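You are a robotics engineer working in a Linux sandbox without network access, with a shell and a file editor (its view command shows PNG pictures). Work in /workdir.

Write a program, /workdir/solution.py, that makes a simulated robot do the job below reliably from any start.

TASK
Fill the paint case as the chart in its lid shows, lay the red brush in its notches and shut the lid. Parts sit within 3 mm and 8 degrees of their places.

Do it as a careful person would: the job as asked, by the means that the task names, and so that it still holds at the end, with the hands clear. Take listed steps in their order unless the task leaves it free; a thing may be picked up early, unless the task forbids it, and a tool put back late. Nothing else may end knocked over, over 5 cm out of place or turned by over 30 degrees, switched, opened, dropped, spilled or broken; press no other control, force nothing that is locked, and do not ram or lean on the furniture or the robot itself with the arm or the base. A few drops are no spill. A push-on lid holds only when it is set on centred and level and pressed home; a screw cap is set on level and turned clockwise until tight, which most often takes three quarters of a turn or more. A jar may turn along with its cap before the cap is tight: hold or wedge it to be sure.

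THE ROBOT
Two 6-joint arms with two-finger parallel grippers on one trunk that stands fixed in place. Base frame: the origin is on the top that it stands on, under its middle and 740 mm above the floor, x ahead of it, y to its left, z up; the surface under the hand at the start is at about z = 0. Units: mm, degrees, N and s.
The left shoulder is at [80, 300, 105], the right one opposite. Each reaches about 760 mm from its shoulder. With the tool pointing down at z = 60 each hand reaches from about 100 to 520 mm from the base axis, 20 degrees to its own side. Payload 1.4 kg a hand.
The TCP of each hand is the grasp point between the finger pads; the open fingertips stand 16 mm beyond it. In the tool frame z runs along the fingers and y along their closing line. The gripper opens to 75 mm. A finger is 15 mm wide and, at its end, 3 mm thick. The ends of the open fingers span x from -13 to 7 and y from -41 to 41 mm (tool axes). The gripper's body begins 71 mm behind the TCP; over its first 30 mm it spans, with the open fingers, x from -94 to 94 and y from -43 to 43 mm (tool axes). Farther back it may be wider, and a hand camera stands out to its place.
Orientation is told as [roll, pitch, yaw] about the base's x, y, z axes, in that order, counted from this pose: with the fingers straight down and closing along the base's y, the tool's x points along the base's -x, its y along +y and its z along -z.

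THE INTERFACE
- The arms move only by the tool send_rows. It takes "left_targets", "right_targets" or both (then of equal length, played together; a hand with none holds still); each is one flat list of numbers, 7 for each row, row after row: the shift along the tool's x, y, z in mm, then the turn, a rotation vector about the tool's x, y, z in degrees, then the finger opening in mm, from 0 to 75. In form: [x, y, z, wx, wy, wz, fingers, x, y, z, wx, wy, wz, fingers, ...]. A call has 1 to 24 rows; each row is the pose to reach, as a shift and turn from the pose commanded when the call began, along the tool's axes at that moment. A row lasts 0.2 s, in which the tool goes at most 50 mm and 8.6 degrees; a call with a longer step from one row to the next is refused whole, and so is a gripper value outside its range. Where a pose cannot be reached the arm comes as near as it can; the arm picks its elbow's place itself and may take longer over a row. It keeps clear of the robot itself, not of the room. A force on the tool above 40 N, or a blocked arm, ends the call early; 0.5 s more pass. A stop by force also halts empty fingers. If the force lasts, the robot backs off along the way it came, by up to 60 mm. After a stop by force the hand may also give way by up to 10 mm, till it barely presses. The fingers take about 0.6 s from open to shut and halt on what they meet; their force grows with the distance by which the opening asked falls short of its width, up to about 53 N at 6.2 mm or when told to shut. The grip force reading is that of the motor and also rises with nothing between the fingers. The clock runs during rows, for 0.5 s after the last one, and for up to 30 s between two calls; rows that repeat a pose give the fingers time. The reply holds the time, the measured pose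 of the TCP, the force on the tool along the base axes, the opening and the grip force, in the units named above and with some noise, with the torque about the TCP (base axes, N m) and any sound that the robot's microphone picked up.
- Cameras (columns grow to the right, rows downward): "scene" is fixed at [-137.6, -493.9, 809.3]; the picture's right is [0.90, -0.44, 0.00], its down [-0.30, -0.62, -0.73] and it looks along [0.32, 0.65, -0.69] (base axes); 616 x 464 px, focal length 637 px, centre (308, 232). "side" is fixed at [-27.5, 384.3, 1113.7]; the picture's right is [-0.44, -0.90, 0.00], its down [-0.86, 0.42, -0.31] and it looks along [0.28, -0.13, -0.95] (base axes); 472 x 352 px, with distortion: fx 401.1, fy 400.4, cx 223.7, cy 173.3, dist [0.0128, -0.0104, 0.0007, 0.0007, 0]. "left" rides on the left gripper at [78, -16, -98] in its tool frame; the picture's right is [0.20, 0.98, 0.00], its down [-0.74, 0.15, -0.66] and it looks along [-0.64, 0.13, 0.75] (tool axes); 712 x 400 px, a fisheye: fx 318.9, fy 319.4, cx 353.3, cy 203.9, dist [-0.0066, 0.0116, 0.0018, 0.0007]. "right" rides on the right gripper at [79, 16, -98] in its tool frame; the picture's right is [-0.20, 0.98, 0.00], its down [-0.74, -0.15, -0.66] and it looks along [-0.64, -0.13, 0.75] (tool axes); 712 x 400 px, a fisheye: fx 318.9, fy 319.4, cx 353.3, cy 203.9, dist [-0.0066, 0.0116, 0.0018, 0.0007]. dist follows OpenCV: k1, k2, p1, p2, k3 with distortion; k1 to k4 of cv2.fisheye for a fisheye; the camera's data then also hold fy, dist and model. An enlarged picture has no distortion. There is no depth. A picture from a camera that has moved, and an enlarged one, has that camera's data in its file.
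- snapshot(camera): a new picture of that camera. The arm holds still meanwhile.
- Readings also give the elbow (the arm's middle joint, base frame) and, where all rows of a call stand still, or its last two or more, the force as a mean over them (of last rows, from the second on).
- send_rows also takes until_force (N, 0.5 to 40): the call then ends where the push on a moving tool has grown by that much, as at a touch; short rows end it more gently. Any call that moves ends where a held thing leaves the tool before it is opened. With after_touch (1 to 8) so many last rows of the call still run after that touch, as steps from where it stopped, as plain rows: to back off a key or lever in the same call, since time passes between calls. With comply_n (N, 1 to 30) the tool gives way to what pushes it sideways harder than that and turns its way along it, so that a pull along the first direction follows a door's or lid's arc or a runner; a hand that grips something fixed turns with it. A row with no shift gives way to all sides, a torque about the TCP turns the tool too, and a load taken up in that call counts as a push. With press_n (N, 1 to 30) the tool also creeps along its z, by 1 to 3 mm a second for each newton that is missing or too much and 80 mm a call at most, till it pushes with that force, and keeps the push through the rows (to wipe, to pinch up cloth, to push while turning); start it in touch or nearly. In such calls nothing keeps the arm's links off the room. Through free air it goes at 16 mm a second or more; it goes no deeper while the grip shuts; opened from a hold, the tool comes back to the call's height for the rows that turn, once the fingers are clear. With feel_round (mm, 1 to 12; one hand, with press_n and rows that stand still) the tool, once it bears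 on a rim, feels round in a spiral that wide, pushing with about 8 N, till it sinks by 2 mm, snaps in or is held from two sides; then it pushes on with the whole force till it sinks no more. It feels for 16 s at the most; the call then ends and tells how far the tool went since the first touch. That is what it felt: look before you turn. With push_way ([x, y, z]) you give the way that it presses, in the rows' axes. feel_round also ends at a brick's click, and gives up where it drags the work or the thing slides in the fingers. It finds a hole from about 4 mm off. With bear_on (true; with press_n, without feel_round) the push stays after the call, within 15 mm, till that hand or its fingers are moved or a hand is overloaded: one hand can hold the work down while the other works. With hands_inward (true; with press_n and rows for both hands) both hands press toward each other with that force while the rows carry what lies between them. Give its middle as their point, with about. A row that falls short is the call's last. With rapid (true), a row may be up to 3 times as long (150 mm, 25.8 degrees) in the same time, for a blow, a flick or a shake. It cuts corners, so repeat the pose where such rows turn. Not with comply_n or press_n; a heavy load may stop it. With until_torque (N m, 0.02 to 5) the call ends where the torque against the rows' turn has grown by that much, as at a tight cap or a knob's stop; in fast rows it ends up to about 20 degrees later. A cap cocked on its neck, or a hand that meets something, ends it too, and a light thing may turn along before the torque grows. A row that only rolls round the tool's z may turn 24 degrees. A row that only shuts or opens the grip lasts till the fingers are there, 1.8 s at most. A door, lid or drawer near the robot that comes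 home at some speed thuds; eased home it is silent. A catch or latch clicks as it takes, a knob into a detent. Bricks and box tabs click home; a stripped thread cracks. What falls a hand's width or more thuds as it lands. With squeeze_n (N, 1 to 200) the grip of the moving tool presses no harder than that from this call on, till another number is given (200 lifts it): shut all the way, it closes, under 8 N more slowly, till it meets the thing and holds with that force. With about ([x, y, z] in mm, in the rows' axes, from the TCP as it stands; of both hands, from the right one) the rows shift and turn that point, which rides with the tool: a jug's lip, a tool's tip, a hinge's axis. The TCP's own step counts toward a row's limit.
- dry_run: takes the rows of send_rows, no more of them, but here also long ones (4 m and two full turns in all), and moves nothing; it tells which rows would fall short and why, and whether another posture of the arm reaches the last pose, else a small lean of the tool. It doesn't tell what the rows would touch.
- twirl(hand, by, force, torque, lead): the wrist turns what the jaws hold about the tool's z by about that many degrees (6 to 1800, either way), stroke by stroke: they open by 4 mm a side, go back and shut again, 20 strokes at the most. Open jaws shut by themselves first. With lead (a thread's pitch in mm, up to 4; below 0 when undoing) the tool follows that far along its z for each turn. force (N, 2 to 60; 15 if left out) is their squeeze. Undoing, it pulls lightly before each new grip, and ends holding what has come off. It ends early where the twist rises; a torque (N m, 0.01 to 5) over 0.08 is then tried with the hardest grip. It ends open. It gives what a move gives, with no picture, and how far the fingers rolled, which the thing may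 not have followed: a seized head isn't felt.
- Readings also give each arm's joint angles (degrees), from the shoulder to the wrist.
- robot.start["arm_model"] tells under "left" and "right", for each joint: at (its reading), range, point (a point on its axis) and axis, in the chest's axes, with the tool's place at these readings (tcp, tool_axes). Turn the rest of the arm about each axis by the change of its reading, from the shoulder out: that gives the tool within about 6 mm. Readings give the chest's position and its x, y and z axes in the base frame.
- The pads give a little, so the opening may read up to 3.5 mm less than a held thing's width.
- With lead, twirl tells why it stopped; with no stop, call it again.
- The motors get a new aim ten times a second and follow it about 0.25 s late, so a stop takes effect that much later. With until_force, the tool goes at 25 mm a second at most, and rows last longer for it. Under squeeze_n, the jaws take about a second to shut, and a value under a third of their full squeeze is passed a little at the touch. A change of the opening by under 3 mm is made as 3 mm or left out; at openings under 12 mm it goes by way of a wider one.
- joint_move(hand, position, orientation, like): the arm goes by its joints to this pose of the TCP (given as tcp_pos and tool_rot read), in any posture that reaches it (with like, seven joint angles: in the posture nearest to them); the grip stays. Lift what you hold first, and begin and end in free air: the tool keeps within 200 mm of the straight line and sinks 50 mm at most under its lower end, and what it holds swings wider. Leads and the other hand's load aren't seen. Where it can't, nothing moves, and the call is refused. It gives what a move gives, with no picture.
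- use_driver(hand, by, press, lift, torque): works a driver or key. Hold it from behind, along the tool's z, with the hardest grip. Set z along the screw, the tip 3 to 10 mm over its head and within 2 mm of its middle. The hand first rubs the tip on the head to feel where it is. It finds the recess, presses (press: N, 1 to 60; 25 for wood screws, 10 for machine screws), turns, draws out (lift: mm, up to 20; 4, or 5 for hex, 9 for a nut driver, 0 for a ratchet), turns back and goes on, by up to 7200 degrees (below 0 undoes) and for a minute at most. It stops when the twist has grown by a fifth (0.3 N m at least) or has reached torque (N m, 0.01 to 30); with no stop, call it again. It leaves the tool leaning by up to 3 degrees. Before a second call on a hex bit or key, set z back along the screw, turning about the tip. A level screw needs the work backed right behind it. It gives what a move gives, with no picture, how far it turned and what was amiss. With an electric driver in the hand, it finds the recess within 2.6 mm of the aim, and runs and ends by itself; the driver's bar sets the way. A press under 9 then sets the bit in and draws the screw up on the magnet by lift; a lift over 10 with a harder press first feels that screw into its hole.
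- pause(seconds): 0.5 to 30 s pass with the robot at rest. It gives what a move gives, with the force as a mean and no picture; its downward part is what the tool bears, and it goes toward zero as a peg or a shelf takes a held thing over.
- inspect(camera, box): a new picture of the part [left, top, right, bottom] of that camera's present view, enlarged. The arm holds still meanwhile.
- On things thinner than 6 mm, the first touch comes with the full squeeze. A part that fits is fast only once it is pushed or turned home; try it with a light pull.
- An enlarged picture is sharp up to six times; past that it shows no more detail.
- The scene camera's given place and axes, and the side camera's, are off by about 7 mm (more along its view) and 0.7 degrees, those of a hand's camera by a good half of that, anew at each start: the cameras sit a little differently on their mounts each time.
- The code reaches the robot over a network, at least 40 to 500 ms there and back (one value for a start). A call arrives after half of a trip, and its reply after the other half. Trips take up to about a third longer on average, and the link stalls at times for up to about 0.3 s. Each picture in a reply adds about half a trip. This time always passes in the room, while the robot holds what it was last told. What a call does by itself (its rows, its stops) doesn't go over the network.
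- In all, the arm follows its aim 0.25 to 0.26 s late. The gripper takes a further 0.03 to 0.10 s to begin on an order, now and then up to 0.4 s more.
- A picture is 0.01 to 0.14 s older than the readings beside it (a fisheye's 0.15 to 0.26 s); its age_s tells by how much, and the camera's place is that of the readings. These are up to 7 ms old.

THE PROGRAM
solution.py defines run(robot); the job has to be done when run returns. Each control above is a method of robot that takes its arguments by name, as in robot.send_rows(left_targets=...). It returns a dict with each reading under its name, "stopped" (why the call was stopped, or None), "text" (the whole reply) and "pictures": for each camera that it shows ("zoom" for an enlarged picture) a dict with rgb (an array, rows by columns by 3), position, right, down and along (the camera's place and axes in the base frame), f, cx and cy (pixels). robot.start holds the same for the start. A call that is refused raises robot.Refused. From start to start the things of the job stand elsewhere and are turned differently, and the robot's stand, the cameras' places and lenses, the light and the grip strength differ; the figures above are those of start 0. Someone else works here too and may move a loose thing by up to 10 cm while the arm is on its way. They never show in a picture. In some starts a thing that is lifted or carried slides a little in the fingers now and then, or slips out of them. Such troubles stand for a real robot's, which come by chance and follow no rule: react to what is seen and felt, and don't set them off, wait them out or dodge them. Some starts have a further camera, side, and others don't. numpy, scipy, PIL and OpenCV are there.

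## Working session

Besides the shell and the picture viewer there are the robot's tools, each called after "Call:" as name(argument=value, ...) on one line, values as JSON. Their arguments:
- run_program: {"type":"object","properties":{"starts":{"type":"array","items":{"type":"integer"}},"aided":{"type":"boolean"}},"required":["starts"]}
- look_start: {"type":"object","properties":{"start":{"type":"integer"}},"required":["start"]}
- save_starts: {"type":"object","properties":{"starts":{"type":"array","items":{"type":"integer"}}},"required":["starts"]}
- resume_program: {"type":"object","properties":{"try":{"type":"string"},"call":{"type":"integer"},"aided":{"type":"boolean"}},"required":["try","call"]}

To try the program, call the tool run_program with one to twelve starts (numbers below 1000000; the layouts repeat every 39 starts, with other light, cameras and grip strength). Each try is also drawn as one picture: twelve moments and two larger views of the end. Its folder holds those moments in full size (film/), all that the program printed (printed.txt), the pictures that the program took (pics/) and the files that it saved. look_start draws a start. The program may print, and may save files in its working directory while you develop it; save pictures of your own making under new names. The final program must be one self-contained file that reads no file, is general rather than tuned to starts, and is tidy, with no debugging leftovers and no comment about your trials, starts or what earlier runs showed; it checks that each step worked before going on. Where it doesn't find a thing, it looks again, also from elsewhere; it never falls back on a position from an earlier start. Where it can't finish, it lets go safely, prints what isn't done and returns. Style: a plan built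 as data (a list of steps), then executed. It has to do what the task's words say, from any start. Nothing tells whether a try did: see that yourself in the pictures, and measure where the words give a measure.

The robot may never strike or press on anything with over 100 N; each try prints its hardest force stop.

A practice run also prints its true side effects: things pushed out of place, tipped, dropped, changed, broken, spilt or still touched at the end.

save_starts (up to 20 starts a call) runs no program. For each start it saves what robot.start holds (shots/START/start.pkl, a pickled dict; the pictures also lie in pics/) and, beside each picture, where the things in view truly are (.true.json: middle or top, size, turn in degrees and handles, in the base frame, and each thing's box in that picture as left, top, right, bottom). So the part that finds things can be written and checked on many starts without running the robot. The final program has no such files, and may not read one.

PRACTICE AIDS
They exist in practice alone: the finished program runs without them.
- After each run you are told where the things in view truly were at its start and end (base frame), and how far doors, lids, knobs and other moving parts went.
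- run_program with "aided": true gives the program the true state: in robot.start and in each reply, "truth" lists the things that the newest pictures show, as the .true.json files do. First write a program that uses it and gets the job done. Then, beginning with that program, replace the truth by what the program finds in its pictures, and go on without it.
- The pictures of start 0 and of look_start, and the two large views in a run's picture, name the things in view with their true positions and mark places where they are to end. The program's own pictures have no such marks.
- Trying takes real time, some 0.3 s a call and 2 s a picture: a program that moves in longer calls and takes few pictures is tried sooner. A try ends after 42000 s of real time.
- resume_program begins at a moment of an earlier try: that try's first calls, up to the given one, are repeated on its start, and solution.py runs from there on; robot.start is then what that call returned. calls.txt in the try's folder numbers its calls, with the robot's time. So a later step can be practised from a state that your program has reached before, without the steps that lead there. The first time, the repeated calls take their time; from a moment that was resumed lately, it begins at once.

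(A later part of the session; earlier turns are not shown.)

View /workdir/runs/046_start1003/film.png

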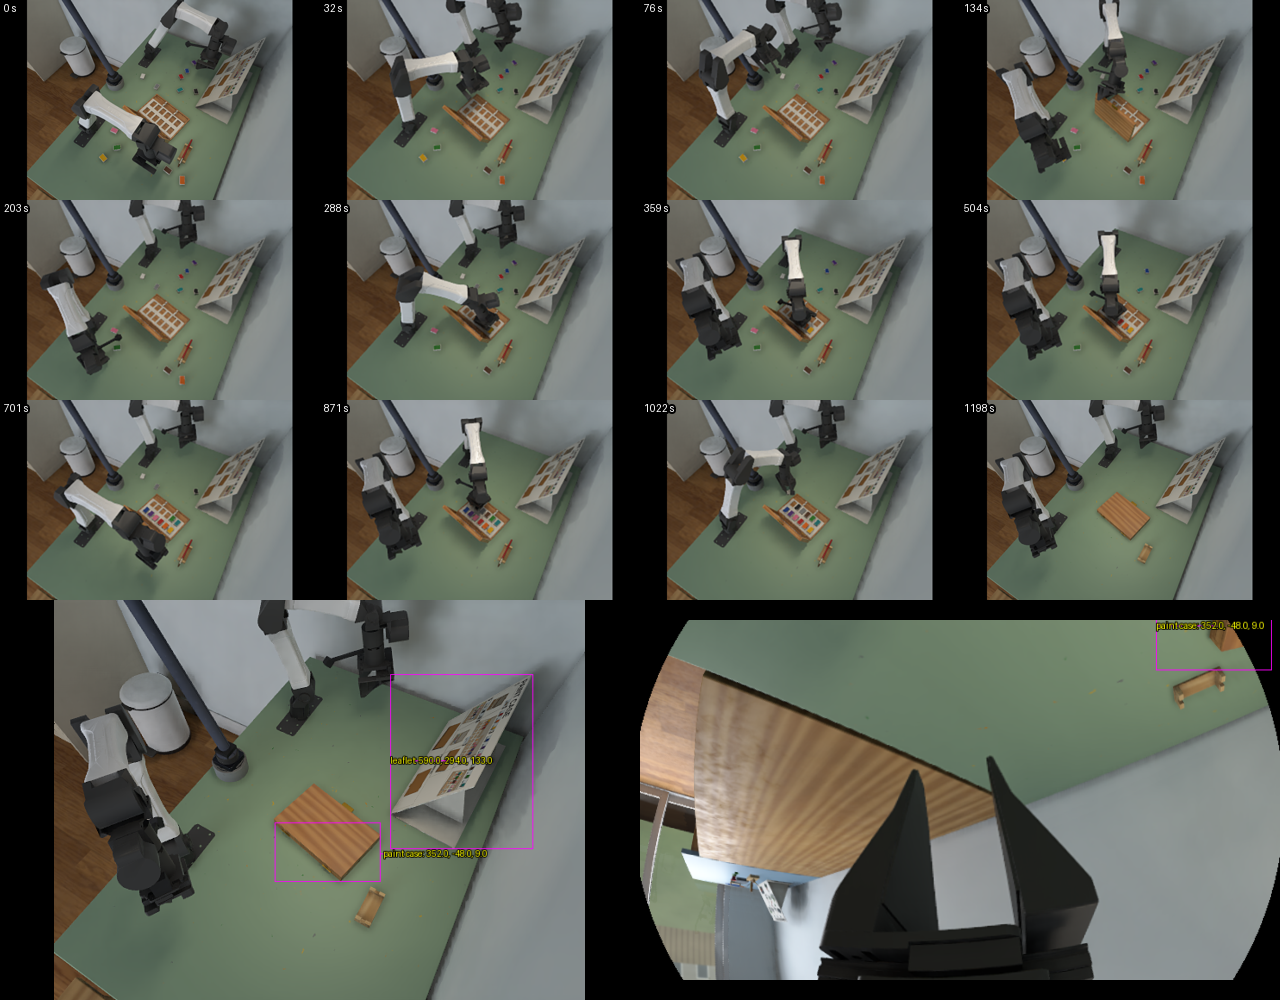

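```bash
cd /workdir; grep -hiE "stop|left the|thud|sound" runs/046_*/calls.txt | head; ls runs/046_start1002/film | tr '\n' ' '; ls runs/046_start1002/pics | grep png | sed -n 38,75p | tr '\n' ' '; cmp solution.py runs/046_start1002/solution.py && echo same
```

```text
00_0s.png 01_33s.png 02_77s.png 03_146s.png 04_218s.png 05_322s.png 06_450s.png 07_587s.png 08_778s.png 09_967s.png 10_1131s.png 11_1286s.png 066_right.png 070_right.png 074_left.png 076_left.png 093_left.png 095_left.png 111_right.png 113_right.png 116_zoom.png 122_right.png 130_left.png 132_right.png 133_zoom.png 134_zoom.png 138_right.png 139_zoom.png 140_zoom.png 143_left.png 144_zoom.png 145_zoom.png 147_right.png 148_zoom.png 149_zoom.png 152_right.png 153_zoom.png 154_zoom.png 157_left.png 158_zoom.png 159_zoom.png 163_right.png 165_right.png 167_zoom.png 175_right.png 177_right.png 178_zoom.png 180_zoom.png 183_zoom.png 188_zoom.png same
```

View /workdir/runs/046_start1002/film.png

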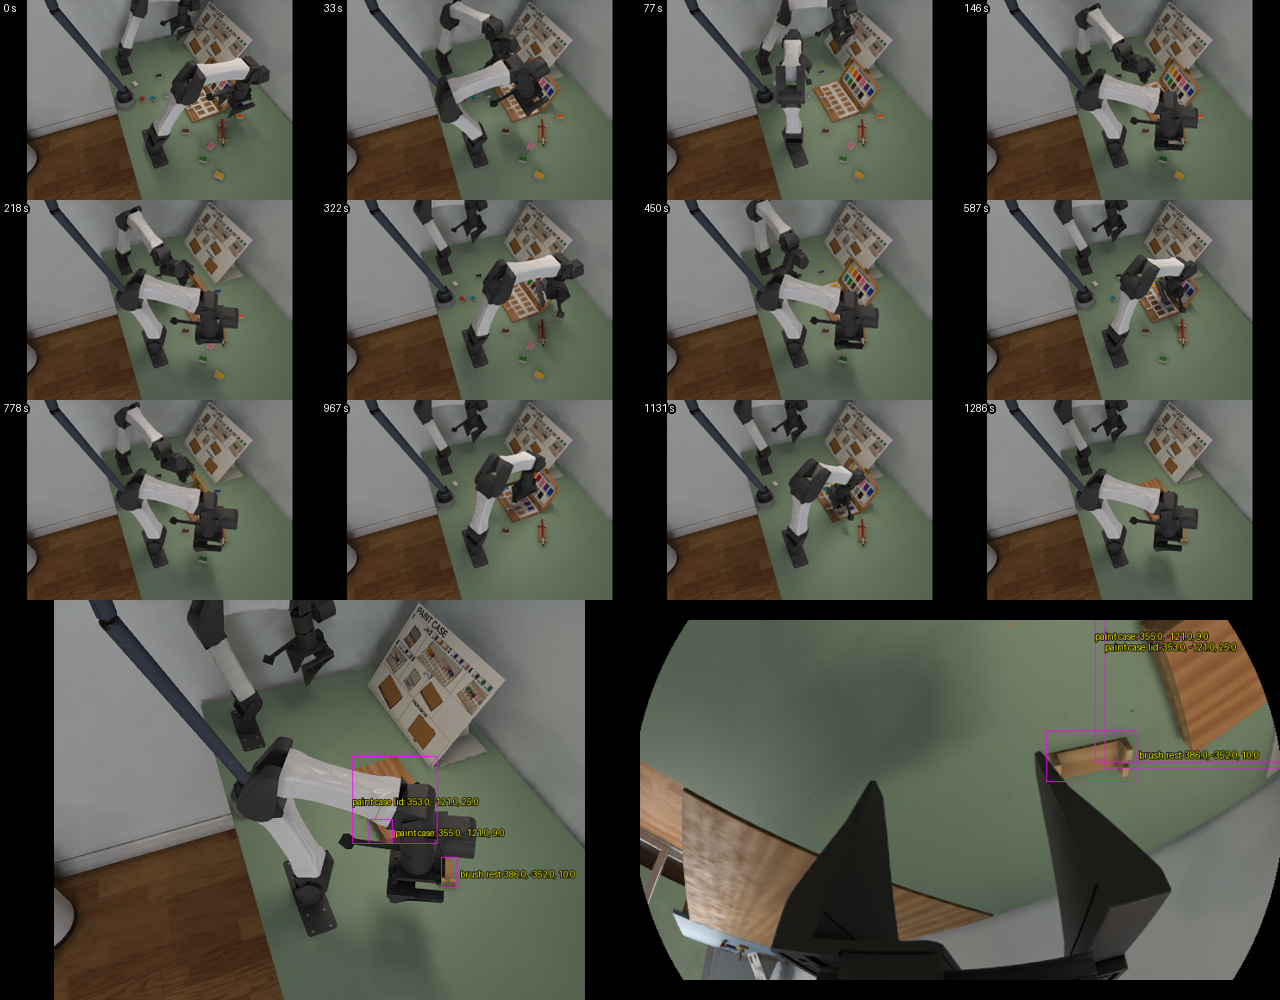

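```bash
cd /workdir && md5sum solution.py /tmp/solution_046.py && python3 -c "import ast;ast.parse(open('solution.py').read());print('parses')" && wc -l solution.py && grep -nE "open\(|truth|pickle|np\.load|imread|imwrite" solution.py | head
```

```text
e52704402c7cf0a5fc15bacfefea0e7a  solution.py
e52704402c7cf0a5fc15bacfefea0e7a  /tmp/solution_046.py
parses
3197 solution.py
2847:def leave_lid_open(rig, fork):
2986:        leave_lid_open(rig, fork)
3098:            leave_lid_open(rig, fork)
```

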